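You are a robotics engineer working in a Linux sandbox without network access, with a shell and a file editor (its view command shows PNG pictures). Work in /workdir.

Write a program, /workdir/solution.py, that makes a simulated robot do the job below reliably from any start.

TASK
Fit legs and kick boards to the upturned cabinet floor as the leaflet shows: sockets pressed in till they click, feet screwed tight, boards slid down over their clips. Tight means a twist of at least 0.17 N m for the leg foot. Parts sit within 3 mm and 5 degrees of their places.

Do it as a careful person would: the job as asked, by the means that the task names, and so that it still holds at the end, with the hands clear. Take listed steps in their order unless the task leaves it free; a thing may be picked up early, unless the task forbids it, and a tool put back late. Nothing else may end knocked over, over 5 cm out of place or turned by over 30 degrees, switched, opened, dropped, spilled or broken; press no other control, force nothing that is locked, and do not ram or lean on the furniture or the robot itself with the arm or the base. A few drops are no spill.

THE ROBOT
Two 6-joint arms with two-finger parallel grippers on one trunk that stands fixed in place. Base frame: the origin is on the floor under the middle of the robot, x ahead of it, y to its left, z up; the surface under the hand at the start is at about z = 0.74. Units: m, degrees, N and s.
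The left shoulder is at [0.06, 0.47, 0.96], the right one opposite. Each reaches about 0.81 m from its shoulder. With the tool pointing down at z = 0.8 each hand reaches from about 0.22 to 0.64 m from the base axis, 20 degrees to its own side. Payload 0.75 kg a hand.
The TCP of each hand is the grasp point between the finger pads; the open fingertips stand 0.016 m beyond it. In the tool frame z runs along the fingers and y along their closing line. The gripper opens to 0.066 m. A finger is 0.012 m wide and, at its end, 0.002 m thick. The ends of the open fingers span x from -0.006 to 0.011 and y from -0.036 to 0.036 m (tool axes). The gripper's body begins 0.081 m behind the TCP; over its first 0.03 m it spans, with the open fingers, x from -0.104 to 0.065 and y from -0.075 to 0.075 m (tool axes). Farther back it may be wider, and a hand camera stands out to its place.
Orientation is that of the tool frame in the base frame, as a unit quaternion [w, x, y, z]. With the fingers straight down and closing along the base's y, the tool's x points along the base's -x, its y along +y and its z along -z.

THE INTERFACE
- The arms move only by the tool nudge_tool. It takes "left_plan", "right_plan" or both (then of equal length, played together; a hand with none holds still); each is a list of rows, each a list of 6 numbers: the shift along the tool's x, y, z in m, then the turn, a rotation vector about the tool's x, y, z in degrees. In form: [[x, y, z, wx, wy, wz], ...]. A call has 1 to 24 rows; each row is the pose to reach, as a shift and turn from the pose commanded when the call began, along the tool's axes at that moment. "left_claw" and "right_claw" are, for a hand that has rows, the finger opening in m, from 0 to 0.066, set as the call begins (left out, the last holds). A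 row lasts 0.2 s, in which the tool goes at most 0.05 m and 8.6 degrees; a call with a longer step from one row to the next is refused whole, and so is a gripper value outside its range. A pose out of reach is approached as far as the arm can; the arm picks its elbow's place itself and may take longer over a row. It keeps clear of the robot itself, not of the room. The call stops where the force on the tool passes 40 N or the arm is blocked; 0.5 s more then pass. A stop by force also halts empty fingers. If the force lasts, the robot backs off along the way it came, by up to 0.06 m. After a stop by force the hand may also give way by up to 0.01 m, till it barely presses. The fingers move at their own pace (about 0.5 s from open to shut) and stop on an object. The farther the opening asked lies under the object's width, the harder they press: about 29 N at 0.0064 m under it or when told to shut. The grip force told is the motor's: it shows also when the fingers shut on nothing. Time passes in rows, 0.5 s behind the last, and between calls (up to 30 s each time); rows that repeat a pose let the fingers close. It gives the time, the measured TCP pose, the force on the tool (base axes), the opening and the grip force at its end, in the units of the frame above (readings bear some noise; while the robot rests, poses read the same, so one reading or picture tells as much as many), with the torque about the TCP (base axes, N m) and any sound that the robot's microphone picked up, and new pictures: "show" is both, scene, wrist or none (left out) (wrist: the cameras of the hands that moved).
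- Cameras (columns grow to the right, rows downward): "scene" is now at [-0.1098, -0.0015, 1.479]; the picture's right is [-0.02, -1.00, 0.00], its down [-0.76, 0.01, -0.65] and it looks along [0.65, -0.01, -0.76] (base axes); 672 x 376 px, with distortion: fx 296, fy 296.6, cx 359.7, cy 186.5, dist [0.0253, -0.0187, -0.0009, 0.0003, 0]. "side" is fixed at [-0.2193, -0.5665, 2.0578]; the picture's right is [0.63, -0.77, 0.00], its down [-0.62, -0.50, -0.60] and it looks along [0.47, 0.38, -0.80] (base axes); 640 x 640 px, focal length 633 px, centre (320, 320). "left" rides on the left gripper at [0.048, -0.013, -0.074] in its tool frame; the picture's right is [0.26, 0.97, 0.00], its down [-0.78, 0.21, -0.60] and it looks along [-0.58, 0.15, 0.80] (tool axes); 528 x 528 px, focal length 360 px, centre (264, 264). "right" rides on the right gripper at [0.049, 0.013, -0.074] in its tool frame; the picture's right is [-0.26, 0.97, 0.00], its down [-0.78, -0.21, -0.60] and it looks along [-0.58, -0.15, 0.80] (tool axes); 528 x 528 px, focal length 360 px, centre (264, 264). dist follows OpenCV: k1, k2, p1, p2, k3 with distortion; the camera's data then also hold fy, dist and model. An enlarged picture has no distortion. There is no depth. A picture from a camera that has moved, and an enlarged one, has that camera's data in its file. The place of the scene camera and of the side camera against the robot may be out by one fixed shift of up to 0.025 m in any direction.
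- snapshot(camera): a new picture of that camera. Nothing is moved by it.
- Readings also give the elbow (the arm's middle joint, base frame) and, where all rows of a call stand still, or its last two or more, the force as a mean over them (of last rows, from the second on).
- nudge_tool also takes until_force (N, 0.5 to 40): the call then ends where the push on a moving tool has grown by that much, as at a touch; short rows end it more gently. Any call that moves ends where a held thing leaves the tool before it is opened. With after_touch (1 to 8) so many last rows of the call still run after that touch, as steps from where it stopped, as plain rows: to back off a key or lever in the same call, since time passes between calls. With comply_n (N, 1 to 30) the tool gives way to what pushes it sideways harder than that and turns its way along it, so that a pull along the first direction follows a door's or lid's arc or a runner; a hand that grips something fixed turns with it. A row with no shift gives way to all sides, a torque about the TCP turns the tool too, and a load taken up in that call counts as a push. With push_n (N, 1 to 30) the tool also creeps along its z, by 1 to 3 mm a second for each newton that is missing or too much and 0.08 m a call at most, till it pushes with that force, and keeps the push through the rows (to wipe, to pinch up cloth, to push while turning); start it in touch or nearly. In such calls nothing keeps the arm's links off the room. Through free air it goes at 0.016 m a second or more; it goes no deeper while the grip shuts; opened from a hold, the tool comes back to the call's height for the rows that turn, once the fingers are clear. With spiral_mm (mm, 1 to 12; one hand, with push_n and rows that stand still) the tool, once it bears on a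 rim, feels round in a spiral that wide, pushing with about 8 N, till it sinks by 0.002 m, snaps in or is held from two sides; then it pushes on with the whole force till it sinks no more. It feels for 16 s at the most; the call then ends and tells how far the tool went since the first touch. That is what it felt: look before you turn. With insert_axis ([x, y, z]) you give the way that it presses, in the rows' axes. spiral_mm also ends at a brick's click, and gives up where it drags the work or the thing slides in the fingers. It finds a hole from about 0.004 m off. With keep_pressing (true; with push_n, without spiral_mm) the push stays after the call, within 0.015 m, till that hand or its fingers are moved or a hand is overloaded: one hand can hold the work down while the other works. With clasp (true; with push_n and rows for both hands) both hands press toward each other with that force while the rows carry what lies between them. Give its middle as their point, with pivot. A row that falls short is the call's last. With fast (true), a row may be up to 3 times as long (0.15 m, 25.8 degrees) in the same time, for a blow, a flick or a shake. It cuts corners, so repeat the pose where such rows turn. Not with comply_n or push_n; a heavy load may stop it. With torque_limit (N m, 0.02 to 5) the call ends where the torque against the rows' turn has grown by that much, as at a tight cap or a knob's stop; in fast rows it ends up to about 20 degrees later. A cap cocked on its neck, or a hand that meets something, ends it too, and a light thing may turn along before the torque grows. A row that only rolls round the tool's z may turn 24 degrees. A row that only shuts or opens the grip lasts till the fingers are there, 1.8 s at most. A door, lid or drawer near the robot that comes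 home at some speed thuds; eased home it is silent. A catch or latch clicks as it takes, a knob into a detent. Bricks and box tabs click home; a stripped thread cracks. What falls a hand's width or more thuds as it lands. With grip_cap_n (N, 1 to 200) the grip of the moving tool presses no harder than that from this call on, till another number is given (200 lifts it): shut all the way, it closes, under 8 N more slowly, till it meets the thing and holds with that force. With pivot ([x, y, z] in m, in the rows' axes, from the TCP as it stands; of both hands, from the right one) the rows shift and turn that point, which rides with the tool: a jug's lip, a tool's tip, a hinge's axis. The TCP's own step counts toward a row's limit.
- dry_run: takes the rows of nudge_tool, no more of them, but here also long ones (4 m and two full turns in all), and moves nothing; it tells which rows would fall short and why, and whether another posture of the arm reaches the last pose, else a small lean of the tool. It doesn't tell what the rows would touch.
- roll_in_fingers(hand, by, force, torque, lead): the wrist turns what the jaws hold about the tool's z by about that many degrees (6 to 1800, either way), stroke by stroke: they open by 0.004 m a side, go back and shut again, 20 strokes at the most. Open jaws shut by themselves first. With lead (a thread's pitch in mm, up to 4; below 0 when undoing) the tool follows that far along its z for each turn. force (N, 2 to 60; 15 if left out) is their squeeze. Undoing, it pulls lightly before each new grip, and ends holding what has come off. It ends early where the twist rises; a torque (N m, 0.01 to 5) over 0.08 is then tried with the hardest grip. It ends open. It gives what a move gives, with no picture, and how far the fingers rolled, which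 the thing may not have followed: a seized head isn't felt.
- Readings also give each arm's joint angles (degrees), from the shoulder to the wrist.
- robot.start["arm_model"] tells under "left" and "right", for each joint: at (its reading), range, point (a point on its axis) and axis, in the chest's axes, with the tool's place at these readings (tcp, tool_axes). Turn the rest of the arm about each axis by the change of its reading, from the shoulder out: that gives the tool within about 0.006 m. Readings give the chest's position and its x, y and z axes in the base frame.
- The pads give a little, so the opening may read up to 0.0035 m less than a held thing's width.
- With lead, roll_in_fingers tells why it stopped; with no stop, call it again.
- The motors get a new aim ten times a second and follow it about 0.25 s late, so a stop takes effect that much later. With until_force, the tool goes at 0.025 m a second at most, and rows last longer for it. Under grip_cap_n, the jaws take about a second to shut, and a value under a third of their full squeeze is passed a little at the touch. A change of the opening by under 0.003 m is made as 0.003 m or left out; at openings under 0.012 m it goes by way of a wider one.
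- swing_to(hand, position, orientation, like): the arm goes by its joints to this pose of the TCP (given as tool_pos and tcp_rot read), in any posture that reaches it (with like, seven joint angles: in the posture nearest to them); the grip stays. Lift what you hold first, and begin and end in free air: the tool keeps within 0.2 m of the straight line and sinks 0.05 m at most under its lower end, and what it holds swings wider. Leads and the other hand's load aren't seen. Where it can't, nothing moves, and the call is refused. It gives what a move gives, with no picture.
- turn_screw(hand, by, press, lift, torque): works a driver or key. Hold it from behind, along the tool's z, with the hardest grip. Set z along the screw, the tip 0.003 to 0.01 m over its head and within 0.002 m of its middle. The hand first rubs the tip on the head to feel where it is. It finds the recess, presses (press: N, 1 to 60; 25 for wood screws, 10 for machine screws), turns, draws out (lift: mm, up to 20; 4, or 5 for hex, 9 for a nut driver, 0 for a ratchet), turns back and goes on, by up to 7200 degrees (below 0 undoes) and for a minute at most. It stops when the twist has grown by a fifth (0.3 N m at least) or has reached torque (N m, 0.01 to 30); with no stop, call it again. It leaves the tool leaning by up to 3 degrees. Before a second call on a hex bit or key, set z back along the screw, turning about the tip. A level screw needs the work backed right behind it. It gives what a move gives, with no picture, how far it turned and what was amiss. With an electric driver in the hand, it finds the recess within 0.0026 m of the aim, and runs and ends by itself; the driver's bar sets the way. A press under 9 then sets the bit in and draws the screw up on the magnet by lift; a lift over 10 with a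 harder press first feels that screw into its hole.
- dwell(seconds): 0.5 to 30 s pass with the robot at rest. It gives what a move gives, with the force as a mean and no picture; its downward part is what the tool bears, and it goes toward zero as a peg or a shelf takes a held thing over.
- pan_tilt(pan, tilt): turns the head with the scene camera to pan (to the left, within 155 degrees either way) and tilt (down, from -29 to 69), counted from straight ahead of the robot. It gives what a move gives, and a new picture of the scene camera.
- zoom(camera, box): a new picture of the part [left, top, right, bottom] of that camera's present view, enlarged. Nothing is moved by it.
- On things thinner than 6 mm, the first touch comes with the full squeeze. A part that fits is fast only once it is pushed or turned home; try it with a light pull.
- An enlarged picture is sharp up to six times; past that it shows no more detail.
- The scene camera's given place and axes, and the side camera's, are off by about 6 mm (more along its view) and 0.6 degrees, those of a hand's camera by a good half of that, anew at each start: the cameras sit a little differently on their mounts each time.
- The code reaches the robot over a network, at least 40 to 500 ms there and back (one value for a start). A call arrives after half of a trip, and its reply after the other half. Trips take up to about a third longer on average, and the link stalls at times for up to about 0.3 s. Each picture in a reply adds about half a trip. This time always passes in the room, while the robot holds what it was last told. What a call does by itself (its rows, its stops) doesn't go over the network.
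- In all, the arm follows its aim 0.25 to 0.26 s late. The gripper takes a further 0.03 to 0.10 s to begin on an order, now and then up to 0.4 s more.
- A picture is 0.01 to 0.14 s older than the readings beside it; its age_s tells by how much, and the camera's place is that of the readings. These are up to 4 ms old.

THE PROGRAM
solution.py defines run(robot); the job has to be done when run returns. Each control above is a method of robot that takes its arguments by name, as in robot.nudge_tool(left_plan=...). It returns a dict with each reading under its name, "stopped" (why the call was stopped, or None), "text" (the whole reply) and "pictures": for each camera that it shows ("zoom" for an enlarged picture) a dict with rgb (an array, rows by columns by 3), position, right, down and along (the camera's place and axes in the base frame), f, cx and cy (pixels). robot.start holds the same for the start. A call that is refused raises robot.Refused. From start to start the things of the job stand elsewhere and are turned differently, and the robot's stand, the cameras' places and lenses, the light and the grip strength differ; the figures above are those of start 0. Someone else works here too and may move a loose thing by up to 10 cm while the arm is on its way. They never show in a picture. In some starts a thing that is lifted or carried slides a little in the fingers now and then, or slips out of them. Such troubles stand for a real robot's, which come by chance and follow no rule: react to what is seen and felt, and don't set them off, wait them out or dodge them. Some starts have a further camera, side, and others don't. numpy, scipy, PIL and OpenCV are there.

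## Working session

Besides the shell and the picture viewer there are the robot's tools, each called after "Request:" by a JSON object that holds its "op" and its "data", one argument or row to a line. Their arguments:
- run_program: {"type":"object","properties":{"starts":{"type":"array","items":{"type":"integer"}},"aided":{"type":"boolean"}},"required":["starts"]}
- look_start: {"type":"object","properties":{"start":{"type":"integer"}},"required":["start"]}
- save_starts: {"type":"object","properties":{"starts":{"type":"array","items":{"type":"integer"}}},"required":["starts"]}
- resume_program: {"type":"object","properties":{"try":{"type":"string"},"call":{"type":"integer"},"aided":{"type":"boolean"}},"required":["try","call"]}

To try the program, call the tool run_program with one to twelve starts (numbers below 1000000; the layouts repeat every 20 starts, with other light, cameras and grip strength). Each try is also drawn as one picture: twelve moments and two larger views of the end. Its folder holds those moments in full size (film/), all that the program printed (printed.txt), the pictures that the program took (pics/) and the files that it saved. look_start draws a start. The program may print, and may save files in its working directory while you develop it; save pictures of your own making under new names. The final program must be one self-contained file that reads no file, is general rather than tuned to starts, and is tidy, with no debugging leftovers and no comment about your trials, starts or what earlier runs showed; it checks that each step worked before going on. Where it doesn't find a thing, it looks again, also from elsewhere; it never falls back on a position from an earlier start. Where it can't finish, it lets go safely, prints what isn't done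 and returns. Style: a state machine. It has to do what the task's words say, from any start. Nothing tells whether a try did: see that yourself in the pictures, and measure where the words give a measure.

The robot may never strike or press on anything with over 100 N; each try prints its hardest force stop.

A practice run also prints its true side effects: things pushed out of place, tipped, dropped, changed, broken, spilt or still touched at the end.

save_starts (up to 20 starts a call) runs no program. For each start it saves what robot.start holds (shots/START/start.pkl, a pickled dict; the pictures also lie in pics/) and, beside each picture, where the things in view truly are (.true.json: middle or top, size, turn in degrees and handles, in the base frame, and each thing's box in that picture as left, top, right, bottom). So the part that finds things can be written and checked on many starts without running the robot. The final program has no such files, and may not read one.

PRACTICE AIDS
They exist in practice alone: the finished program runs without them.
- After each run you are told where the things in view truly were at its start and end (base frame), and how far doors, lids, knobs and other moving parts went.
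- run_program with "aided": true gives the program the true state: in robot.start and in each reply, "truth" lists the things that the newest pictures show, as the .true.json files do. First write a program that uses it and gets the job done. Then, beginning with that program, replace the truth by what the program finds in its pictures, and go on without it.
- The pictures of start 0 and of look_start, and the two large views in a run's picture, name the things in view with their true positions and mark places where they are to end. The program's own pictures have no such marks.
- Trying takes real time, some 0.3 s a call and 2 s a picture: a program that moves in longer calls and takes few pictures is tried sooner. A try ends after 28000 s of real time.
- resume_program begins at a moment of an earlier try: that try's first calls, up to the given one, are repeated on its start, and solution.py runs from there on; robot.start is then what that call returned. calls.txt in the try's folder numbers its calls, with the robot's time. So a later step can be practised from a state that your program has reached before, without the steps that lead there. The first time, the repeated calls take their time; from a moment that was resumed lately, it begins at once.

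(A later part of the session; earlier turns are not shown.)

```bash
cd /workdir && cat src/p3_vision.py src/p4_arm.py
```

```text
# ---------------------------------------------------------------- pictures

def camera_pose(picture):
    return pose(picture["position"], Rotation.from_matrix(
        np.array([picture["right"], picture["down"], picture["along"]]).T).as_matrix())


class View:
    """A picture without distortion, and the true pose of its camera."""

    def __init__(self, picture, frame):
        self.rgb, self.frame, self.focal = picture["rgb"], frame, picture["f"]
        self.centre = np.array([picture["cx"], picture["cy"]]) - 0.5
        self.size = np.array(self.rgb.shape[1::-1])
        self.screens, self.grains = [], {}

    def shades(self):
        return np.log(cv2.GaussianBlur(self.rgb.astype(np.float32), (0, 0), 0.7) + 14)

    def grain(self, shrink):
        """The doubled direction of the edges in a shrunk picture, weighted by their clearness."""
        if shrink not in self.grains:
            small = cv2.resize(self.shades, None, fx=1 / shrink, fy=1 / shrink, interpolation=cv2.INTER_AREA)
            dx, dy = (cv2.Scharr(small, -1, *way) / 32 for way in ((1, 0), (0, 1)))
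            xx, xy, yy = (dx * dx).sum(2), (dx * dy).sum(2), (dy * dy).sum(2)
            self.grains[shrink] = cv2.GaussianBlur(np.dstack([xx - yy, 2 * xy]) / (xx + yy + 0.1 ** 2)[..., None], (0, 0), 0.7)
        return self.grains[shrink]

    def sample(self, image, pixels):
        flat = pixels.reshape(-1, pixels.shape[-2], 2).astype(np.float32)
        values = cv2.remap(image, flat, None, cv2.INTER_LINEAR, borderMode=cv2.BORDER_REPLICATE)
        return values.reshape(pixels.shape[:-1] + (-1,))

    def clear(self, points, others=()):
        """Which points are in the picture, and hidden neither by the hand nor by other things."""
        seen = self.shows(self.pixels(points))
        for hulls, frame, margin in [*self.screens, *others]:
            back = inverse(frame)
            seen[seen] = ~hulls.hides(apply(back, points[seen]), apply(back, self.eye[None])[0], margin)
        return seen

    @property
    def eye(self):
        return self.frame[:3, 3]

    def pixels(self, points):
        local = (points - self.eye) @ self.frame[:3, :3]
        return self.focal * local[..., :2] / np.maximum(local[..., 2:], 1e-3) + self.centre

    def shows(self, pixels, margin=2):
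        return ((pixels > margin) & (pixels < self.size - 1 - margin)).all(-1)

    def rays(self, pixels):
        flat = (pixels - self.centre) / self.focal
        return np.concatenate([flat, np.ones_like(flat[..., :1])], -1) @ self.frame[:3, :3].T

    @property
    def matrix(self):
        """Takes a ray in the base's axes to its pixel."""
        return np.array([[self.focal, 0, self.centre[0]], [0, self.focal, self.centre[1]], [0, 0, 1]]) @ self.frame[:3, :3].T

    def box(self, points, margin):
        """The part of the picture to enlarge so as to take in these points."""
        pixels = np.clip(self.pixels(points), 0, self.size)
        spans = np.ptp(pixels, axis=0) + 2 * margin * self.focal / np.linalg.norm(np.mean(points, 0) - self.eye)
        half = np.clip((spans / self.size).max(), 1 / 6, 1) * self.size / 2
        middle = np.clip((pixels.min(0) + pixels.max(0)) / 2, half, self.size - half)
        return np.r_[middle - half, middle + half].round().astype(int).tolist()

    def on_level(self, pixels, height):
        rays = self.rays(pixels)
        return self.eye + rays * (height - self.eye[2]) / rays[..., 2:]


def dark_spots(view):
    """Centres of small dark spots on light wood."""
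    grey = cv2.GaussianBlur(view.rgb[..., 0].astype(np.float32), (0, 0), 0.6)
    ground = cv2.morphologyEx(grey, cv2.MORPH_CLOSE, np.ones((25, 25), np.uint8))
    count, labels, stats, _ = cv2.connectedComponentsWithStats((grey < 0.68 * ground).astype(np.uint8))
    spots = []
    for label in range(1, count):
        x, y, w, h, area = stats[label]
        if not (8 <= area <= 500 and area > 0.55 * w * h
                and view.shows(np.array([[x, y], [x + w, y + h]]), 4).all()):
            continue
        window = np.s_[y - 4:y + h + 4, x - 4:x + w + 4]
        spot = (labels[window] == label).astype(np.uint8)
        near = cv2.dilate(spot, np.ones((5, 5), np.uint8)) > 0
        ring = (cv2.dilate(spot, np.ones((9, 9), np.uint8)) > 0) & ~near
        level = np.median(grey[window][ring])
        weights = np.clip((0.95 * level - grey[window]) / (0.45 * level), 0, 1) * near
        if grey[window][ring].min() > 0.85 * level and weights.sum() > 3:
            spots.append((np.mgrid[window] * weights).sum((1, 2))[::-1] / weights.sum())
    return np.reshape(spots, (-1, 2))


def find_holes(view, least=11):
    """The camera's pose in the floor's frame, from the floor's sixteen holes; else None."""
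    spots = dark_spots(view)
    if len(spots) < least:
        return None
    seen = view.on_level(spots, FLOOR_Z)[:, :2]
    pattern = HOLES[:, :2] @ axis_turn(2, np.arange(-21, 22, 3) * DEG)[:, :2, :2]
    guesses = (pattern[:, None] - pattern[:, :, None])[:, :, None] + seen[:, None]
    guesses = guesses.reshape(-1, len(HOLES), 2)
    misses = np.linalg.norm(guesses[:, :, None] - seen, axis=-1).min(2)
    for guess in guesses[np.argsort(np.minimum(misses, 14 * MM).sum(1))[:12]]:
        for limit in (13 * MM, 8 * MM, 5 * MM):
            distances = np.linalg.norm(guess[:, None] - seen, axis=-1)
            nearest, hit = distances.argmin(1), distances.min(1) < limit
            plane = np.c_[HOLES[:, :2], np.ones(len(HOLES))]
            guess = plane @ np.linalg.lstsq(plane[hit], seen[nearest[hit]])[0]
        if len(set(nearest[hit])) < least:
            continue
        flat = (spots[nearest[hit]] - view.centre) / view.focal
        _, spin, place = cv2.solvePnP(HOLES[hit], flat, np.eye(3), None, flags=cv2.SOLVEPNP_IPPE)
        spin, place = cv2.solvePnPRefineLM(HOLES[hit], flat, np.eye(3), None, spin, place)
        floor = step_pose(np.r_[place.ravel(), spin.ravel()])
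        local = apply(floor, HOLES[hit])
        if abs(local[:, :2] / local[:, 2:] - flat).max() * view.focal < 0.6:
            return inverse(floor)
    return None


class Trace:
    """A shape's edges in one view, each with the steps of colour that lie across it."""

    def __init__(self, view, shape, frame, reach, others=()):
        index, points, sideways, trust = shape.outline(apply(inverse(frame), view.eye[None])[0])
        seen = view.clear(apply(frame, points), others)
        self.view, self.index, self.points, self.trust = view, index[seen], points[seen], trust[seen]
        self.sight = seen.sum() / max(1, len(seen))
        if not seen.any():
            return
        world = apply(frame, self.points)
        self.pixels = view.pixels(world)
        ways = unit(view.pixels(world + MM * shape.tangents[self.index] @ frame[:3, :3].T) - self.pixels)
        self.normals = ways[:, ::-1] * [1, -1]
        across = ((view.pixels(world + MM * sideways[seen] @ frame[:3, :3].T) - self.pixels) * self.normals).sum(1)
        self.normals *= np.where(across < 0, -1, 1)[:, None]
        self.scale = view.focal / np.median((world - view.eye) @ view.frame[:3, 2])
        steps = np.arange(-round(reach * self.scale) - 3, round(reach * self.scale) + 4)
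        line = self.pixels[:, None] + steps[:, None] * self.normals[:, None]
        spread = max(1.0, 0.5 * MM * self.scale)
        profile = np.mean([view.sample(view.shades, line + k * spread * ways[:, None]) for k in (-1, 0, 1)], 0)
        slope = np.linalg.norm(profile[:, 2:] - profile[:, :-2], axis=-1) / 2
        before, here, after = slope[:, :-2], slope[:, 1:-1], slope[:, 2:]
        self.places = steps[2:-2] + np.clip((after - before) / np.maximum(4 * here - 2 * (before + after), 1e-6), -1, 1)
        self.strengths = (here > before) * (here >= after) * here ** 2 / (here ** 2 + 0.06 ** 2)

    def misses(self, frame):
        return ((self.view.pixels(apply(frame, self.points)) - self.pixels) * self.normals).sum(1)

    def pull(self, frame, blur):
        """For each edge point, the way in metres to the likeliest step, and its weight."""
        gaps = self.places - self.misses(frame)[:, None]
        likely = self.strengths * np.exp(-0.5 * (gaps / max(blur * self.scale, 0.7)) ** 2)
        best = np.arange(len(gaps)), likely.argmax(1)
        return gaps[best] / self.scale, likely[best]


def edge_scores(view, shape, frame, shifts, coarse=MM, others=(), most=160):
    """How well the picture's edges suit a shape moved by each of these shifts."""
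    index, points, _, trust = shape.outline(apply(inverse(frame), view.eye[None])[0])
    points = apply(frame, points)
    chosen = np.flatnonzero(view.clear(points, others))
    chosen = chosen[::len(chosen) // most + 1]
    if len(chosen) < 10:
        return np.zeros(len(shifts))
    points, trust = points[chosen], trust[chosen]
    ways = unit(view.pixels(points + MM * shape.tangents[index[chosen]] @ frame[:3, :3].T) - view.pixels(points))
    wanted = -np.c_[ways[:, 0] ** 2 - ways[:, 1] ** 2, 2 * ways.prod(1)] * trust[:, None] / trust.sum()
    shrink = max(1, round(coarse * view.focal / np.linalg.norm(points.mean(0) - view.eye)))
    local, moves = ((points - view.eye) @ view.frame[:3, :3]).astype(np.float32), shifts @ view.frame[:3, :3]
    local = local + moves.astype(np.float32)[:, None]
    pixels = local[..., :2] / local[..., 2:] * np.float32(view.focal / shrink) + np.float32((view.centre + 0.5) / shrink - 0.5)
    return view.sample(view.grain(shrink), pixels).reshape(len(shifts), -1) @ wanted.ravel()


def disc(radius, step):
    """Level shifts on a grid within a radius."""
    ticks = np.arange(-(radius // step), radius // step + 1) * step
    shifts = np.array([[x, y, 0] for x in ticks for y in ticks])
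    return shifts[np.linalg.norm(shifts, axis=1) <= radius]


def spun(frame, centre, spin):
    """A pose turned about a point by a turn given in the base's axes."""
    return pose(centre) @ spin @ pose(-centre) @ frame


def likely_poses(shape, view, frames, shifts, others=(), step=1.2 * MM):
    """Distinct poses from among these, each moved by each shift, the best suited first."""
    scores = np.array([edge_scores(view, shape, frame, shifts, step, others) for frame in frames])
    corners = apply(np.array(frames), shape.corners[::1 + len(shape.corners) // 8])
    while scores.max() > -np.inf:
        which, where = np.unravel_index(scores.argmax(), scores.shape)
        yield pose(shifts[where]) @ frames[which]
        moves = (corners - corners[which])[:, None] + (shifts - shifts[where])[:, None]
        scores[(moves ** 2).sum(-1).max(-1) < (3 * step) ** 2] = -np.inf


def turned(shape, frame, angles, axis=UP):
    """A pose turned about the shape's middle by each of these angles in degrees."""
    centre = apply(frame, shape.middle[None])[0]
    return [spun(frame, centre, step_pose(np.r_[0, 0, 0, axis * angle * DEG])) for angle in angles]


def search_shape(shape, frame, view, radius, angles=(0,), others=(), step=1.2 * MM):
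    """The best suited pose among level shifts and turns of a first guess."""
    return next(likely_poses(shape, view, turned(shape, frame, angles), disc(radius, step), others, step))


LEVEL = (0, 1, 5)
UPRIGHT = (0, 1, 2, 5)
FREE = (0, 1, 2, 3, 4, 5)


def fit_shape(shape, frame, view, free=LEVEL, blurs=(1.5, 0.8, 0.5, 0.3), others=(), slack=(5 * MM, 6 * DEG)):
    """Move a shape onto its edges in a view; give its pose and the share of edges found."""
    basis = np.eye(6)[list(free)]
    middle = pose(apply(frame, shape.middle[None])[0])
    stiffness = np.diag((0.3 * MM / (basis @ np.repeat(slack, 3))) ** 2)
    values, start, share = np.zeros(len(basis)), inverse(middle) @ frame, 0.0

    def moved(values):
        return middle @ step_pose(values @ basis) @ start

    for blur in np.array(blurs) * MM:
        trace = Trace(view, shape, moved(values), 2.5 * blur, others)
        if len(trace.index) < 6:
            return frame, 0.0
        rates = np.array([trace.misses(moved(values + 1e-5 * step)) for step in np.eye(len(basis))]).T / (1e-5 * trace.scale)
        for _ in range(4):
            gaps, weights = trace.pull(moved(values), blur)
            weighted = rates.T * weights * trace.trust
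            values = values + np.linalg.solve(weighted @ rates + stiffness, weighted @ gaps - stiffness @ values)
        share = np.average(weights, weights=trace.trust)
    return moved(values), share


def locate(shape, view, frames, shifts, free, others=(), tries=3, **options):
    """Fit a shape from its likeliest poses; give the best pose and its share of edges."""
    guesses = itertools.islice(likely_poses(shape, view, frames, shifts, others), tries)
    return max((fit_shape(shape, guess, view, free, others=others, **options) for guess in guesses), key=lambda fit: fit[1])


# ---------------------------------------------------------------- arms

UPPER_ARM = np.array([0.06, 0.0, 0.30])
FOREARM = 0.30
HAND_LENGTH = 0.1997
FLANGE = axis_turn(1, np.pi / 2)
JOINT_LOW = np.array([-170, -98, 19, -170, 7, -170]) * DEG
JOINT_HIGH = np.array([170, 69.3, 172, 170, 123, 170]) * DEG
SLACK = np.array([2, 2, 6, 2, 2, 2]) * DEG
OPEN = 0.066


def chain(shoulder, joints):
    """Tool poses, and each joint's point and axis, for joint angles (..., 6)."""
    joints = np.asarray(joints, float)
    links = (None, None, UPPER_ARM, np.array([FOREARM, 0, 0]), None, None)
    point = np.broadcast_to(shoulder, joints.shape[:-1] + (3,))
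    frame, points, axes = np.eye(3), [], []
    for k, axis in enumerate((2, 1, 1, 0, 1, 0)):
        if links[k] is not None:
            point = point + frame @ links[k]
        frame = frame @ axis_turn(axis, joints[..., k] - (np.pi / 2 if k == 2 else 0))
        points.append(point)
        axes.append(frame[..., axis])
    tool = np.zeros(joints.shape[:-1] + (4, 4))
    tool[..., :3, :3] = frame @ FLANGE
    tool[..., :3, 3] = point + HAND_LENGTH * frame[..., 0]
    tool[..., 3, 3] = 1
    return tool, np.stack(points, -2), np.stack(axes, -2)


def joints_for(shoulder, tool):
    """Elbow-up joint angles for tool poses (..., 4, 4); NaN where out of reach."""
    wrist = tool[..., :3, 3] - HAND_LENGTH * tool[..., :3, 2] - shoulder
    upper, crank = np.linalg.norm(UPPER_ARM), np.arctan2(UPPER_ARM[0], UPPER_ARM[2])
    cosine = ((wrist ** 2).sum(-1) - upper ** 2 - FOREARM ** 2) / (2 * upper * FOREARM)
    bend = np.arccos(np.where(abs(cosine) < 1, cosine, np.nan))
    waist = np.arctan2(wrist[..., 1], wrist[..., 0])
    lift = (np.arctan2(np.hypot(wrist[..., 0], wrist[..., 1]), wrist[..., 2]) - crank
            - np.arctan2(FOREARM * np.sin(bend), upper + FOREARM * cosine))
    forearm = axis_turn(2, waist) @ axis_turn(1, lift + bend + crank - np.pi / 2)
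    rest = np.swapaxes(forearm, -1, -2) @ tool[..., :3, :3] @ FLANGE.T
    return np.stack([waist, lift, bend + crank,
                     np.arctan2(rest[..., 1, 0], -rest[..., 2, 0]),
                     np.arccos(np.clip(rest[..., 0, 0], -1, 1)),
                     np.arctan2(rest[..., 0, 1], rest[..., 0, 2])], -1)


class Arm:
    """One arm: calibrated kinematics, and control that makes up for sag and friction."""

    STIFFNESS = np.array([200.0, 280.0, 235.0, 47.0, 125.0, 35.0])
    TOLERANCE = np.array([0.025, 0.03, 0.04, 0.07, 0.06, 0.12]) * DEG

    def __init__(self, robot, side):
        self.robot, self.side = robot, side
        self.sign = 1 if side == "left" else -1
        self.mirror = np.array([-self.sign, 1, 1, -self.sign, 1, -self.sign])
        start = robot.start
        self.shoulder = np.array(start["arm_model"][side]["point"][1]) + [0, 0, 0.96]
        self.offsets, self.base, self.heard = np.zeros(6), np.eye(4), ""
        self.read(start)
        self.given_mount = inverse(self.tool) @ camera_pose(start["pictures"][side])
        self.mount = self.given_mount
        self.lens, self.finger_margin = start["pictures"][side], 2.5 * MM
        self.aim = self.joints.copy()
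        self.sense = np.zeros(6)
        self.rest = self.solve(shift(0.25, 0.55 * self.sign, 1.05) @ TOOL_DOWN)

    def read_tool(self, reply):
        return quaternion_pose(reply[self.side + "_tool_pos"], reply[self.side + "_tcp_rot"])

    def read(self, reply):
        """Take in a reply, merging its rounded readings into fine joint angles."""
        rough = np.delete(reply[self.side + "_joint angles"], 2) * DEG * self.mirror
        tool, points, axes = chain(self.shoulder, rough)
        told = self.read_tool(reply)
        elbow_rate = np.cross(axes, points[2] - points).T * [1, 1, 0, 0, 0, 0]
        rates = np.r_[np.cross(axes, tool[:3, 3] - points).T, elbow_rate, axes.T, np.eye(6)]
        errors = np.r_[told[:3, 3] - tool[:3, 3], reply[self.side + "_elbow"] - points[2],
                       pose_step(told @ inverse(tool))[3:], np.zeros(6)]
        weights = np.repeat([7.0, 3.5, 1.0, 1.0, 1.0], 3)
        self.joints = rough + np.linalg.lstsq(rates * weights[:, None], errors * weights)[0]
        self.force = np.array(reply[self.side + "_ft_force"])
        self.moment = np.array(reply[self.side + "_moment"])
        self.opening = reply[self.side + "_finger_gap"]
        self.heard += reply.get("heard", "")

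    def tool_at(self, joints):
        return self.base @ chain(self.shoulder, joints + self.offsets)[0]

    @property
    def tool(self):
        return self.tool_at(self.joints)

    def look(self, points=None, margin=10 * MM):
        """A picture from the hand's camera, whole or enlarged about these points."""
        if points is None:
            picture = self.robot.snapshot(camera=self.side)["pictures"][self.side]
        else:
            box = self.view_from(self.tool, self.opening).box(points, margin)
            picture = self.robot.zoom(camera=self.side, box=box)["pictures"]["zoom"]
        joints = joints_for(self.shoulder, camera_pose(picture) @ inverse(self.given_mount))
        if abs(joints - self.joints).max() < 3 * DEG:
            self.joints = joints
        return self.view_from(self.tool, self.opening, picture)

    def view_from(self, tool, opening, picture=None):
        view = View(picture or self.lens, tool @ self.mount)
        view.screens = [(fingers(round(opening, 3)), tool, self.finger_margin)]
        return view

    def solve(self, tool, slack=0.0):
        """Joint readings that put the tool truly at these poses; NaN where none do."""
        joints = joints_for(self.shoulder, inverse(self.base) @ tool) - self.offsets
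        within = ((joints > JOINT_LOW - slack) & (joints < JOINT_HIGH + slack)).all(-1, keepdims=True)
        return np.where(within, joints, np.nan)

    def gravity(self, joints):
        tool, points, axes = chain(self.shoulder, joints)
        masses = ((0.8, 0.3 * points[1] + 0.7 * points[2], 2), (0.7, (points[2] + points[3]) / 2, 3),
                  (0.9, points[3] + tool[:3, :3] @ [-0.015, 0, 0.09], 6))
        torque = np.zeros(6)
        for mass, centre, count in masses:
            torque[:count] += (np.cross(centre - points, -9.81 * mass * UP) * axes).sum(1)[:count]
        return torque

    def edges(self, joints):
        """How far the aim must lead each joint to move it backward, and forward."""
        torque = self.gravity(joints)
        sag = -np.array([0, 0.16, 0.14, 0.65, 0.55, 0]) * torque
        friction = np.array([0.24, 0.14, 0.5, 0.18, 0.2, 0.3]) + [0, 0.08, 0, 0, 0, 0] * abs(torque)
        return np.array([sag - friction, sag + friction]) * DEG

    def lead(self, joints, sense):
        back, forth = self.edges(joints)
        return (back + forth) / 2 + sense * (forth - back) / 2

    def yield_to(self, joints, force, point, moment=(0, 0, 0)):
        """The extra aim that makes the hand exert this force at a point, and this moment."""
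        _, points, axes = chain(self.shoulder, joints + self.offsets)
        return (np.cross(axes, point - points) @ force + axes @ moment) / self.STIFFNESS

    def swing(self, joints):
        """Go to these joints by the robot's own planner, which also resets the aim."""
        aim = joints + self.lead(joints, 0)
        tool = chain(self.shoulder, aim)[0]
        reply = self.robot.swing_to(
            hand=self.side, position=tool[:3, 3].tolist(),
            orientation=np.roll(Rotation.from_matrix(tool[:3, :3]).as_quat(), 1).tolist(),
            like=np.insert(aim * self.mirror / DEG, 2, 0).tolist())
        self.aim, self.sense = aim, np.zeros(6)
        self.read(reply)

    def rows_to(self, aims, pace):
        """Split a path of joint aims into steps that a row can take."""
        rows, last = [], self.aim
        for aim in aims:
            for count in itertools.count(1):
                between = np.linspace(last, aim, count + 1)
                tools = chain(self.shoulder, between)[0]
                steps = pose_step(inverse(tools[:-1]) @ tools[1:])
                if np.linalg.norm(steps.reshape(-1, 2, 3) / [[0.046], [7.4 * DEG]], axis=2).max() < pace:
                    break
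            rows += list(between[1:])
            last = aim
        return np.array(rows)

    def send(self, aims, claw=None, **options):
        """Play joint aims as rows of the tool's motion."""
        rows = self.rows_to(aims, 3 if options.get("fast") else 1)
        if claw is not None:
            options[self.side + "_claw"] = float(np.clip(claw, 0, OPEN))
        while len(rows):
            steps = pose_step(inverse(chain(self.shoulder, self.aim)[0]) @ chain(self.shoulder, rows[:24])[0])
            steps[:, 3:] /= DEG
            count = np.argmax(np.r_[np.linalg.norm(steps[:, 3:], axis=1) > 100, True])
            reply = self.robot.nudge_tool(**{self.side + "_plan": steps[:count].tolist()}, **options)
            self.aim, rows = rows[count - 1], rows[count:]
            self.read(reply)
            if reply["stopped"]:
                self.aim = self.joints
                raise Trouble(f"the {self.side} arm was {reply['stopped']}")

    def follow(self, path, claw=None, extra=0.0):
        """Run along a path of joint readings, leading each joint the way it moves."""
        aims, last = [], self.joints
        for joints in path:
            moving = abs(joints - last) > self.TOLERANCE
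            self.sense = np.where(moving, np.sign(joints - last), self.sense)
            last = np.where(moving, joints, last)
            aims.append(joints + self.lead(joints, self.sense) + extra)
        self.send(aims, claw)

    def line(self, goal, step=8 * MM, start=None):
        """Joint readings along a straight line of the tool."""
        start = self.tool if start is None else start
        distance, angle = gap(start, goal)
        count = int(max(distance / step, angle / (step * 3))) + 1
        path = self.solve(np.array([blend(start, goal, (k + 1) / count) for k in range(count)]), SLACK)
        if np.isnan(path).any():
            raise Trouble(f"the {self.side} arm cannot reach that far")
        return path
```

```bash
cd /workdir && cat src/p5_calib.py src/p6_things.py
```

```text
# ---------------------------------------------------------------- calibration

class Head:
    """The scene camera, set to look over the bench."""

    def __init__(self, robot):
        self.robot = robot
        picture = robot.pan_tilt(pan=0, tilt=52)["pictures"]["scene"]
        self.correction = np.eye(4)
        self.whole = View(picture, camera_pose(picture))

    def look(self, points, margin=0.0):
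        """An enlarged picture that takes in these points."""
        picture = self.robot.zoom(camera="scene", box=self.whole.box(points, margin))["pictures"]["zoom"]
        return View(picture, self.correction @ camera_pose(picture))

    def overview(self, bench, rows, columns):
        """One picture of the bench, put together from enlarged ones."""
        (near, right), (far, left) = bench
        pixels = self.whole.pixels(np.array([[x, y, z] for x in (near, far - 0.06) for y in (right + 0.04, left - 0.04)
                                             for z in (BENCH_Z, BENCH_Z + 0.06)]))
        low, high = np.maximum(pixels.min(0), 0), np.minimum(pixels.max(0), self.whole.size)
        tile = (high - low) / [columns, rows]
        scale = min(1 / ((tile + 6) / self.whole.size).max(), 3.4)
        centre = (self.whole.centre - low) * scale
        whole = View({"rgb": np.zeros((*((high - low) * scale).astype(int)[::-1], 3), np.uint8),
                      "f": self.whole.focal * scale, "cx": centre[0], "cy": centre[1]}, self.whole.frame)
        for column, row in itertools.product(range(columns), range(rows)):
            corners = low + tile * [[column, row], [column + 1, row + 1]] + [[-3], [3]]
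            view = self.look(self.whole.on_level(corners, BENCH_Z))
            cv2.warpPerspective(view.rgb, whole.matrix @ np.linalg.inv(view.matrix), whole.size.tolist(), whole.rgb,
                                cv2.INTER_LINEAR, cv2.BORDER_TRANSPARENT)
        return whole

    def settle(self, given, true):
        self.correction = true @ inverse(given) @ self.correction
        self.whole.frame = true @ inverse(given) @ self.whole.frame


def level_pose(x, y, z, angle):
    return pose((x, y, z), axis_turn(2, angle))


def sight_floor(head):
    """The head camera's pose as given, and its pose in the floor's frame."""
    for x, y in itertools.product((0.48, 0.58, 0.40), (-0.05, -0.2, 0.1)):
        view = head.look([x, y, FLOOR_Z] + CORNERS * [0.2, 0.3, 0])
        camera = find_holes(view, least=9)
        if camera is not None:
            closer = head.look(apply(view.frame @ inverse(camera), HOLES * 1.35))
            better = find_holes(closer, least=9)
            return view.frame, camera if better is None else better
    raise Trouble("the cabinet floor was not found")


def lookouts(arm, floor, count):
    """Well spread postures in which the hand's camera sees a floor's holes from on high."""
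    random = np.random.default_rng(0)
    draws = random.uniform((-150, -60, -25, 0.22, -0.1, -0.15), (50, 28, 25, 0.42, 0.45, 0.15), (6000, 6))
    tools = np.tile(np.eye(4), (len(draws), 1, 1))
    tools[:, :3, :3] = Rotation.from_euler("ZYX", draws[:, :3] * [arm.sign, 1, 1], degrees=True).as_matrix()
    tools = tools @ TOOL_DOWN
    sight = arm.mount[:3, 3] + draws[:, 3:4] * unit(np.c_[draws[:, 5], -draws[:, 4], np.ones(len(draws))] @ arm.mount[:3, :3].T)
    tools[:, :3, 3] = floor[:3, 3] - (tools[:, :3, :3] @ sight[..., None])[..., 0]
    joints = arm.solve(tools)
    usable = (joints[:, 2] > 36 * DEG) & (tools[:, 2, 3] > 0.92) & (abs(tools[:, 0, 3] - 0.42) < 0.2)
    usable &= unit((tools @ arm.mount)[:, :3, 3] - floor[:3, 3])[:, 2] > 0.62
    holes = apply(floor, HOLES * 1.15)
    shown = np.array([arm.view_from(tool, OPEN).clear(holes).sum() for tool in tools[usable]])
    if len(shown) < 3 * count:
        return []
    joints = joints[usable][shown >= min(14, np.sort(shown)[-3 * count])]
    chosen, scale = [joints[0]], joints.std(0)
    while len(chosen) < count:
        spread = np.linalg.norm((joints[:, None] - chosen) / scale, axis=-1).min(1)
        chosen.append(joints[spread.argmax()])
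    return sorted(chosen, key=lambda one: one[5])


def fit_calibration(arms, sights, rough):
    """Set each arm's joint offsets, base and camera mount; give the floor's pose."""
    def adopt(values):
        for arm, own in zip(arms, values[3:].reshape(-1, 17)):
            arm.offsets, arm.mount = own[:6], arm.given_mount @ step_pose(own[6:12])
            arm.base = pose(arm.shoulder) @ step_pose(np.r_[own[12:], 0]) @ pose(-arm.shoulder)
        return level_pose(values[0], values[1], FLOOR_Z, values[2])

    def misfits(values):
        floor = adopt(values)
        out = [0.3 * (values[:2] - rough[:2, 3]) / 0.03]
        for arm, own in zip(arms, values[3:].reshape(-1, 17)):
            out.append(0.3 * own / np.repeat([0.05, 0.003, 0.006, 0.003, 0.0015, 0.003], [6, 3, 3, 2, 1, 2]))
            if sights[arm.side]:
                joints, cameras = map(np.array, zip(*sights[arm.side]))
                steps = pose_step(inverse(floor @ cameras) @ arm.tool_at(joints) @ arm.mount)
                out.append((steps / np.repeat([MM, DEG / 3], 3)).ravel())
        return np.concatenate(out)

    start = np.r_[rough[:2, 3], heading(rough), np.zeros(17 * len(arms))]
    return adopt(least_squares(misfits, start, x_scale=0.01, loss="soft_l1").x)


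def calibrate(head, arms, count=12):
    """Calibrate both arms and the head on the floor's holes; give the floor's pose."""
    given, camera = sight_floor(head)
    floor, sights = given @ inverse(camera), {arm.side: [] for arm in arms}
    for arm in arms:
        unread = []
        for joints in lookouts(arm, floor, count):
            arm.follow([joints] * 3, claw=OPEN)
            view = arm.look()
            unread.append((arm.joints, view))
            for joints, view in unread[::-1]:
                view.frame = arm.tool_at(joints) @ arm.mount
                seen = find_holes(view, least=10)
                if seen is not None:
                    sights[arm.side].append((joints, seen))
                    unread = [one for one in unread if one[1] is not view]
                    floor = fit_calibration(arms, sights, floor)
        arm.follow([arm.rest])
        if len(sights[arm.side]) < 5:
            raise Trouble(f"the {arm.side} hand's camera did not make out the floor's holes")
    if gap(inverse(camera), inverse(sight_floor(head)[1]))[0] > 4 * MM:
        raise Trouble("the cabinet floor was moved while the arms were measured")
    head.settle(given, floor @ camera)
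    return floor
# ---------------------------------------------------------------- things

def resting(shape, down):
    """A shape's pose when it lies at the origin on the face that looks this way."""
    planes = ConvexHull(shape.corners).equations
    plane = planes[(planes[:, :3] @ down).argmax()]
    frame = pose(rotation=Rotation.align_vectors(-UP, plane[:3])[0].as_matrix())
    return shift(*-(frame[:2, :3] @ shape.middle), -plane[3]) @ frame


@dataclass(eq=False)
class Kind:
    """A sort of thing: its tint is a span of brightness and one of warmth, both against the bench's."""
    name: str
    shape: Shape
    count: int
    tint: tuple
    downs: tuple = ()
    twins: tuple = (np.eye(4),)
    metal: bool = False

    def __post_init__(self):
        shape = self.shape
        self.rests = [resting(shape, down) for down in ((0, 0, -1), *self.downs)]
        points = np.random.default_rng(0).uniform(shape.low, shape.high, (3000, 3))
        self.filling = points[shape.distance(points) < -0.8 * MM][:90]
        self.skin = shape.points[::max(1, len(shape.points) // 200)]

    def span(self, rest):
        """The turn in degrees after which a part that rests in this way looks the same again."""
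        return 360 / len([twin for twin in self.twins if np.allclose(twin[:3, :3] @ rest[2, :3], rest[2, :3])])

    def upright(self, frame):
        return any((frame @ twin)[2, 2] > 0.95 for twin in self.twins)

    def marks(self, frame):
        """Points of a thing in this pose that show its tint; bright metal shows it on top only."""
        points = apply(frame, self.filling)
        if self.metal and abs(frame[2, 2]) > 0.9:
            points[:, 2] = apply(frame, self.shape.corners)[:, 2].max()
        return points


def turns(count):
    return tuple(turn("z", 360 * k / count) for k in range(count))


def flipped(shape, axis):
    return pose(UP * shape.high[2]) @ step_pose(np.r_[0, 0, 0, np.pi * unit(np.array(axis, float))])


WOOD, WALNUT = (-0.6, 0.7, 0.09, 0.5), (-1.7, -0.3, 0.1, 0.52)
BOARD_DOWNS = (0, -1, 0), (0, 1, 0), (0, 0, 1)
SOCKETS = Kind("socket", SOCKET, 4, (-4, -0.65, -0.5, -0.02), ((1, 0, 0.26), (0, 0, 1)), turns(4))
POSTS = Kind("post", POST, 4, (-1.5, -0.2, -0.45, -0.08), ((1, 0, 0), (0, 0, 1)), turns(4))
CLIPS = Kind("clip", CLIP, 4, (-1.6, 0.5, 0.55, 3), ((0, 1, 0), (-1, 0, 0)), (np.eye(4), flipped(CLIP, (1, 0, 0))))
FEET = Kind("foot", FOOT, 4, (-4, 1, -0.5, -0.09), ((1, 0, -0.54), (0, 0, 1)), turns(16))
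LONG_BOARDS = Kind("long board", LONG_BOARD, 1, WALNUT, BOARD_DOWNS)
SHORT_BOARDS = Kind("short board", SHORT_BOARD, 1, WALNUT, BOARD_DOWNS)
TRIMS = Kind("corner trim", TRIM, 1, (-0.8, 0.3, -0.45, -0.11), ((-1, 0, 0), (1, 0, 0), (1, 1, 0)),
             (np.eye(4), flipped(TRIM, (1, 1, 0))), metal=True)
STRIPS = Kind("strip", STRIP, 1, WOOD, (), turns(2))
RACKS = Kind("rack", RACK, 1, WOOD, (), turns(2))
PANELS = Kind("floor", PANEL, 1, WOOD)
CARDS = Kind("leaflet", CARD, 1, WOOD)
BOARDS = LONG_BOARDS, SHORT_BOARDS
PARTS = *BOARDS, POSTS, FEET, SOCKETS, CLIPS, TRIMS
POCKET = 8 * MM
BENCH = np.array([[-0.232, -0.67], [0.42, 0.67]])


@dataclass(eq=False)
class Thing:
    """A thing on the bench. One that has a seat is fast once it is found pressed or screwed home."""
    kind: Kind
    frame: np.ndarray
    seat: object = None
    score: float = 1.0
    fast: bool = False
    tries: int = 0

    @property
    def middle(self):
        return apply(self.frame, self.kind.shape.middle[None])[0]

    @property
    def corners(self):
        return apply(self.frame, self.kind.shape.corners)

    def distance(self, points):
        return self.kind.shape.distance(apply(inverse(self.frame), points))

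    def covers(self, points, margin=0.0):
        """Whether points lie over this thing's base."""
        local, shape = apply(inverse(self.frame), points)[..., :2], self.kind.shape
        return ((local > shape.low[:2] - margin) & (local < shape.high[:2] + margin)).all(-1)


def screens(things, around=None, margin=1.5 * MM):
    """These things as what may hide another; with a thing given, only its neighbours."""
    return [(thing.kind.shape, thing.frame, margin) for thing in things if around is None or thing is not around
            and np.linalg.norm(thing.middle - around.middle) < thing.kind.shape.radius + around.kind.shape.radius + 0.1]


class Finder:
    """Finds things in one view by their tints and their edges."""

    def __init__(self, view, world):
        self.view, self.world = view, world
        self.shrink = max(1, round(1.2 * MM * view.focal / (view.eye[2] - BENCH_Z)))
        ticks = [np.arange(*span, 4 * MM) for span in world.bench.T]
        self.grid = np.stack(np.meshgrid(*ticks, [BENCH_Z]), -1).reshape(-1, 3)
        self.grid = self.grid[view.shows(view.pixels(self.grid))]
        small = cv2.resize(view.shades, None, fx=1 / self.shrink, fy=1 / self.shrink, interpolation=cv2.INTER_AREA)
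        pixels = (np.moveaxis(np.indices(small.shape[:2])[::-1], 0, -1) + 0.5) * self.shrink - 0.5
        ground = view.on_level(pixels, BENCH_Z)[..., :2]
        self.unseen = ((ground < world.bench[0]) | (ground > world.bench[1])).any(-1).astype(np.uint8)
        self.unseen[[0, -1]] = self.unseen[:, [0, -1]] = 1
        for hulls, frame, margin in view.screens:
            self.paint(self.unseen, hulls, frame, 2 * margin)
        small = small - self.bench_shade(small)
        self.brightness, self.warmth = small.mean(2), small[..., 0] - small[..., 2]

    def bench_shade(self, small):
        """The bench's own colour at each pixel, as a smooth surface."""
        y, x = np.indices(small.shape[:2]) / max(small.shape) - 0.5
        terms = np.dstack([x ** i * y ** j for i in range(4) for j in range(4 - i)]).astype(np.float32)
        bare = self.grid[self.sample(self.hidden(self.world.things), self.grid) == 0][::5]
        if len(bare) < 100:
            return np.median(small, (0, 1))
        known, shades = self.sample(terms, bare), self.sample(small, bare)
        level = np.median(shades, 0)
        misses = shades - level
        for width in (0.3, 0.15, 0.1, 0.07):
            weighted = known.T * np.exp(-(misses.mean(1) / width) ** 2 - (misses.std(1) / 0.04) ** 2)
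            factors = np.linalg.solve(weighted @ known + 0.02 * np.eye(known.shape[1]), weighted @ (shades - level))
            misses = shades - level - known @ factors
        return level + terms @ factors

    def pixels(self, points):
        return (self.view.pixels(points) + 0.5) / self.shrink - 0.5

    def sample(self, image, points):
        x, y = np.moveaxis(np.clip(self.pixels(points).round(), 0, np.array(image.shape[1::-1]) - 1).astype(int), -1, 0)
        return image[y, x]

    def paint(self, mask, hulls, frame, margin):
        for cloud in hulls.clouds:
            cloud = apply(frame, cloud)
            depth = ((cloud - self.view.eye) @ self.view.frame[:3, 2]).clip(0.02)
            outline = cv2.convexHull(self.pixels(cloud).clip(-5000, 5000).round().astype(np.int32))
            cv2.fillConvexPoly(mask, outline, 1)
            cv2.polylines(mask, [outline], True, 1, 1 + int(2 * margin * self.view.focal / depth.mean() / self.shrink))

    def hidden(self, things):
        """The pixels that are off the bench, or taken up by the hand or by these things."""
        mask = self.unseen.copy()
        for thing in things:
            self.paint(mask, thing.kind.shape, thing.frame, 1.5 * MM)
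        return mask

    @functools.cache
    def tinted(self, tint):
        """For each pixel, from 1 where it has this tint to -1."""
        return np.clip(np.minimum.reduce([(self.brightness - tint[0]) / 0.1, (tint[1] - self.brightness) / 0.1,
                                          (self.warmth - tint[2]) / 0.04, (tint[3] - self.warmth) / 0.04]), -1, 1)

    def evidence(self, kind, but=None):
        """The kind's tint; where a known thing shows, nothing counts against it, nor for it if they look alike."""
        things = self.world.all(CARDS, *PARTS) if kind in PARTS else self.world.things
        things = [thing for thing in things if thing is not but]
        alike = [thing for thing in things if max(thing.kind.tint[2], kind.tint[2]) < min(thing.kind.tint[3], kind.tint[3])]
        tint = self.tinted(kind.tint)
        return np.where(self.hidden(things), 0.7 * np.maximum(tint, 0) * (1 - self.hidden(alike)), tint)

    def guesses(self, kind, rest, evidence, count):
        """The likeliest rough poses of a kind that rests in this way."""
        shape = kind.shape
        places = self.grid + UP * self.world.support(kind, self.grid)[:, None]
        near = cv2.dilate(cv2.blur(evidence, (3, 3)), np.ones((17, 17), np.uint8))
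        places = places[self.sample(near, places + UP * kind.marks(rest)[:, 2].mean()) > 0.3]
        for card in self.world.all(CARDS):
            local = apply(inverse(card.frame), places)
            places = places[(local[:, 0] < -5 * MM) | (abs(local[:, 1]) > CARD.high[1])]
        reach = np.linalg.norm(apply(rest, shape.corners)[:, :2], axis=1).max()
        span = kind.span(rest)
        angles = np.linspace(0, span, round(span * DEG * reach / (6 * MM)), endpoint=False)
        cells = np.unique((places[:, :2] // 0.12) @ [1, 100], return_inverse=True)[1]
        fills, groups = [], []
        for k, angle in enumerate(angles):
            points = kind.marks(turn("z", angle) @ rest)
            fill = self.sample(evidence, places[:, None] + points[:10]).mean(1)
            fill[fill > -0.1] = self.sample(evidence, places[fill > -0.1, None] + points[10:]).mean(1)
            fills.append(fill)
            groups += [(fill[cells == cell].max(), k, cell) for cell in np.unique(cells[fill > 0.1])]
        rows = []
        for best, k, cell in sorted(groups)[-200:]:
            chosen = (cells == cell) & (fills[k] > max(0.1, best - 0.45))
            centre = places[chosen].mean(0)
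            guess = Thing(kind, pose(centre) @ turn("z", angles[k]) @ rest)
            others = screens(self.world.all(*PARTS), guess)
            edges = edge_scores(self.view, shape, guess.frame, places[chosen] - centre, 3 * MM, others)
            rows += list(np.c_[edges * (1 + fills[k][chosen]), np.full(len(edges), angles[k]), places[chosen]])
        rows = np.reshape(rows, (-1, 5))
        while count and len(rows):
            _, angle, *place = rows[rows[:, 0].argmax()]
            yield pose(place) @ turn("z", angle) @ rest, 2 * MM / reach / DEG
            alike = abs((rows[:, 1] - angle + span / 2) % span - span / 2) < 50
            rows, count = rows[~alike | (np.linalg.norm(rows[:, 2:] - place, axis=1) > 0.016)], count - 1

    def rate(self, thing, evidence=None):
        """Score how well a thing shows at its place; give how much of it is in sight, and the edges it explains."""
        shape, others = thing.kind.shape, screens(self.world.things, thing)
        trace = Trace(self.view, shape, thing.frame, 1.5 * MM, others)
        thing.score = 0.0
        if len(trace.index) < 12:
            return 0.0, 0.0
        weights, trust = trace.pull(thing.frame, 0.5 * MM)[1], trace.trust
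        evidence = self.evidence(thing.kind, thing) if evidence is None else evidence
        votes = self.sample(evidence, thing.kind.marks(thing.frame))
        tint = np.clip(0.4 + votes.sum() / (abs(votes).sum() + 12), 0, 1)
        thing.score = tint * np.average(weights, weights=trust) * min(1.0, 0.5 + trace.sight)
        return trace.sight, (tint * weights - 0.3) @ trust * shape.spacing

    def refine(self, thing, radius, angles=(0,)):
        """The pose near a thing's own in which it shows best."""
        shape, others = thing.kind.shape, screens(self.world.things, thing)
        frame = search_shape(shape, thing.frame, self.view, radius, angles, others, 1.5 * MM)
        return fit_shape(shape, frame, self.view, blurs=(1.5, 0.8, 0.5), others=others)[0]

    def candidates(self, kind, lying):
        evidence = self.evidence(kind).astype(np.float32)
        count = 4 + self.world.missing(kind) * (4 if kind in (CLIPS, TRIMS) else 1)
        upright = [kind.rests[0]] + [shift(z=POCKET) @ kind.rests[0]] * (kind in BOARDS)
        guesses = [guess for rest in upright + kind.rests[1:] * lying for guess in self.guesses(kind, rest, evidence, count)]
        for frame, angle in guesses + [(frame, 1) for frame in self.world.berths(kind)]:
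            thing = Thing(kind, frame)
            thing.frame = self.refine(thing, 6.1 * MM, (-angle, 0, angle))
            yield self.rate(thing, evidence)[1] * (1.15 if frame[2, 2] > 0.9 else 1), thing

    def add(self, kinds, least, lying=False):
        """Put the best suited things of these kinds into the world, up to their numbers."""
        found = [one for kind in kinds if self.world.missing(kind) for one in self.candidates(kind, lying)]
        for _, thing in sorted(found, key=lambda one: -one[0]):
            if self.world.missing(thing.kind) and not self.world.overlaps(thing):
                self.rate(thing)
                if thing.score > least + 0.2 * self.world.refuted(thing):
                    self.world.things.append(thing)

    def review(self):
        """Drop the loose things that no longer show where they were; whether there were any."""
        gone = []
        for thing in self.world.loose(*PARTS, STRIPS, RACKS):
            frame, before = thing.frame, thing.score
            thing.frame = self.refine(thing, 4.6 * MM)
            if self.rate(thing)[0] > 0.35 and thing.score < min(0.3, 0.5 * before):
                gone.append(thing)
            thing.frame, thing.score = frame, max(thing.score, 0.8 * before)
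        self.world.things = [thing for thing in self.world.things if thing not in gone]
        return bool(gone)

    def add_card(self):
        shifts = disc(0.16, 3 * MM)
        shifts = shifts[abs(shifts[:, 0]) < 0.05]
        frames = [self.world.floor @ shift(0.265, 0, BENCH_Z - FLOOR_Z) @ turn("z", angle) @ turn("y", 25)
                  for angle in range(-15, 16)]
        scores = np.array([edge_scores(self.view, CARD, frame, shifts, 3 * MM) for frame in frames])
        which, where = np.unravel_index(scores.argmax(), scores.shape)
        self.world.things.append(Thing(CARDS, pose(shifts[where]) @ frames[which]))

    def complete(self):
        """Look for all that is missing: first for what shows clearly, then for the rest."""
        if self.world.missing(CARDS):
            self.add_card()
        self.add((STRIPS,), 0.06)
        self.add(BOARDS, 0.35, lying=True)
        self.add((RACKS,), 0.15)
        for least, lying in ((0.58, False), (0.45, True), (0.33, True)):
            self.add(PARTS, least, lying)
        self.add((STRIPS, RACKS), 0.15)

    def find_floor(self):
        """Follow the cabinet floor, which is loose, to where it now lies."""
        world = self.world
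        others = screens(world.things, world.panel)
        for radius, angles, step in ((0.012, range(-2, 3), 1.2 * MM), (0.12, range(-30, 31), 3 * MM)):
            frame = search_shape(PANEL, world.floor, self.view, radius, angles, others, step)
            frame, share = fit_shape(PANEL, frame, self.view, blurs=(3, 1.5, 0.8, 0.5, 0.3), others=others)
            if share > 0.5:
                return world.move_floor(frame)
        raise Trouble("the cabinet floor was not made out")


@dataclass(eq=False)
class Seat:
    """A part's place in the floor's frame, what guides it, how deep it goes, and how far short it is let go."""
    kind: Kind
    frame: np.ndarray
    guides: tuple
    depth: float
    short: float = 0.0


def on_leg(kind, leg, guide, bottom, depth, angle=0, short=0):
    return Seat(kind, pose(LEGS[leg] + bottom * MM * UP) @ turn("z", angle), (guide,), depth * MM, short * MM)


# The leaflet's steps. Legs are numbered front left, front right, back right, back left.
STEPS = (
    [on_leg(SOCKETS, leg, PANELS, -11, 11) for leg in (3, 2, 0, 1)],
    [on_leg(POSTS, leg, SOCKETS, 5, 24) for leg in (3, 2, 0, 1)],
    [on_leg(CLIPS, leg, POSTS, 29, 56, 180) for leg in (0, 1)],
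    [on_leg(CLIPS, 2, POSTS, 29, 56, -90), on_leg(CLIPS, 1, POSTS, 43, 42, -90)],
    [on_leg(FEET, leg, POSTS, 63.7, 21.2, short=12) for leg in (3, 2, 0, 1)],
    [Seat(LONG_BOARDS, shift(-100.8 * MM, 15 * MM) @ turn("z", -90), (CLIPS,), 43 * MM)],
    [Seat(SHORT_BOARDS, shift(7.5 * MM, -120.8 * MM), (CLIPS,), 57 * MM)],
    [Seat(TRIMS, shift(-108.8 * MM, -128.8 * MM), BOARDS, 90 * MM, 16 * MM)])
SEATS = [seat for step in STEPS for seat in step]


class World:
    """What is known to be on the bench, and what went wrong so far."""

    def __init__(self, floor):
        self.panel = Thing(PANELS, floor)
        self.things, self.bench = [self.panel], BENCH + floor[:2, 3]
        self.failures, self.phantoms = [], []

    @property
    def floor(self):
        return self.panel.frame

    def home(self, seat):
        return self.floor @ seat.frame

    def all(self, *kinds):
        return [thing for thing in self.things if thing.kind in kinds]

    def loose(self, *kinds):
        return [thing for thing in self.all(*kinds) if not thing.seat]

    def missing(self, kind):
        return kind.count - len(self.all(kind))

    def empty(self, seats):
        filled = [thing.seat for thing in self.things]
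        return [seat for seat in seats if seat not in filled]

    def open_seats(self):
        """The seats still to be filled in the first step that is not done."""
        return next(filter(None, map(self.empty, STEPS)), [])

    def berths(self, kind):
        """Poses inside other things in which one of this kind may stand."""
        if kind is RACKS:
            return [raised(board.frame @ shift(x * MM, y * MM), BENCH_Z - board.frame[2, 3]) for board in self.loose(*BOARDS)
                    if board.kind.upright(board.frame) for x in range(-30, 31, 10) for y in (-46, 30)]
        return [raised(self.home(seat), seat.short * (kind is FEET)) for seat in self.open_seats() if seat.kind is kind]

    def adopt(self):
        """Count the loose parts that stand in an open seat as put there."""
        for thing, seat in itertools.product(self.loose(*PARTS), self.open_seats()):
            if thing.kind is seat.kind is not SOCKETS and not thing.seat and self.empty([seat]):
                berth = raised(self.home(seat), seat.short * (seat.kind is FEET))
                if any((np.array(gap(thing.frame @ twin, berth)) < (4 * MM, 12 * DEG)).all() for twin in thing.kind.twins):
                    thing.seat, thing.frame = seat, berth

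    def touching(self, thing):
        points = apply(thing.frame, thing.kind.shape.points)
        return [other for other in self.things if other is not thing and other.distance(points).min() < 3 * MM]

    def refuted(self, thing):
        """How often a closer look found no such thing at this place."""
        return sum(other.kind is thing.kind and np.linalg.norm(other.middle - thing.middle) < 0.012 for other in self.phantoms)

    def mishaps(self, arm, tools):
        """The extra cost of tool poses that are like those in which something went wrong."""
        costs = np.zeros(len(tools))
        for failed in (tool for other, tool in self.failures if other is arm):
            near = np.linalg.norm(tools[:, :2, 3] - failed[:2, 3], axis=1) < 0.035
            costs += 2.0 * near * ((tools[:, :3, :3] * failed[:3, :3]).sum((1, 2)) > 2.9)
        return costs

    def move_floor(self, frame):
        for thing in self.things:
            if thing is not self.panel and (thing.seat or self.on_floor(thing)):
                thing.frame = frame @ inverse(self.floor) @ thing.frame
        self.panel.frame = frame

    def on_floor(self, thing):
        return self.panel.covers(thing.middle[None])[0]

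    def support(self, kind, points):
        """How far above the bench a thing of this kind stands at these points."""
        heights = np.zeros(len(points))
        for holder, kinds, height in ((PANELS, PARTS, FLOOR_Z - BENCH_Z), (STRIPS, (FEET,), POCKET)):
            for thing in self.all(holder) if kind in kinds else ():
                heights[thing.covers(points)] = height
        return heights

    def overlaps(self, thing):
        points = apply(thing.frame, thing.kind.filling)
        rivals = self.all(*PARTS) if thing.kind in PARTS else self.things
        return any((other.distance(points) < (-MM if other.seat else 3 * MM)).mean() > (0.5 if other.seat else 0.08)
                   for other in rivals if other is not thing)

    def foreseen(self, kind):
        """This world with all that is fitted before the last part of a kind, and that part's seat."""
        seat = [seat for seat in SEATS if seat.kind is kind][-1]
        later = copy.copy(self)
        later.things = self.things + [Thing(other.kind, self.home(other), other) for other in self.empty(SEATS[:SEATS.index(seat)])]
        return later, seat
```

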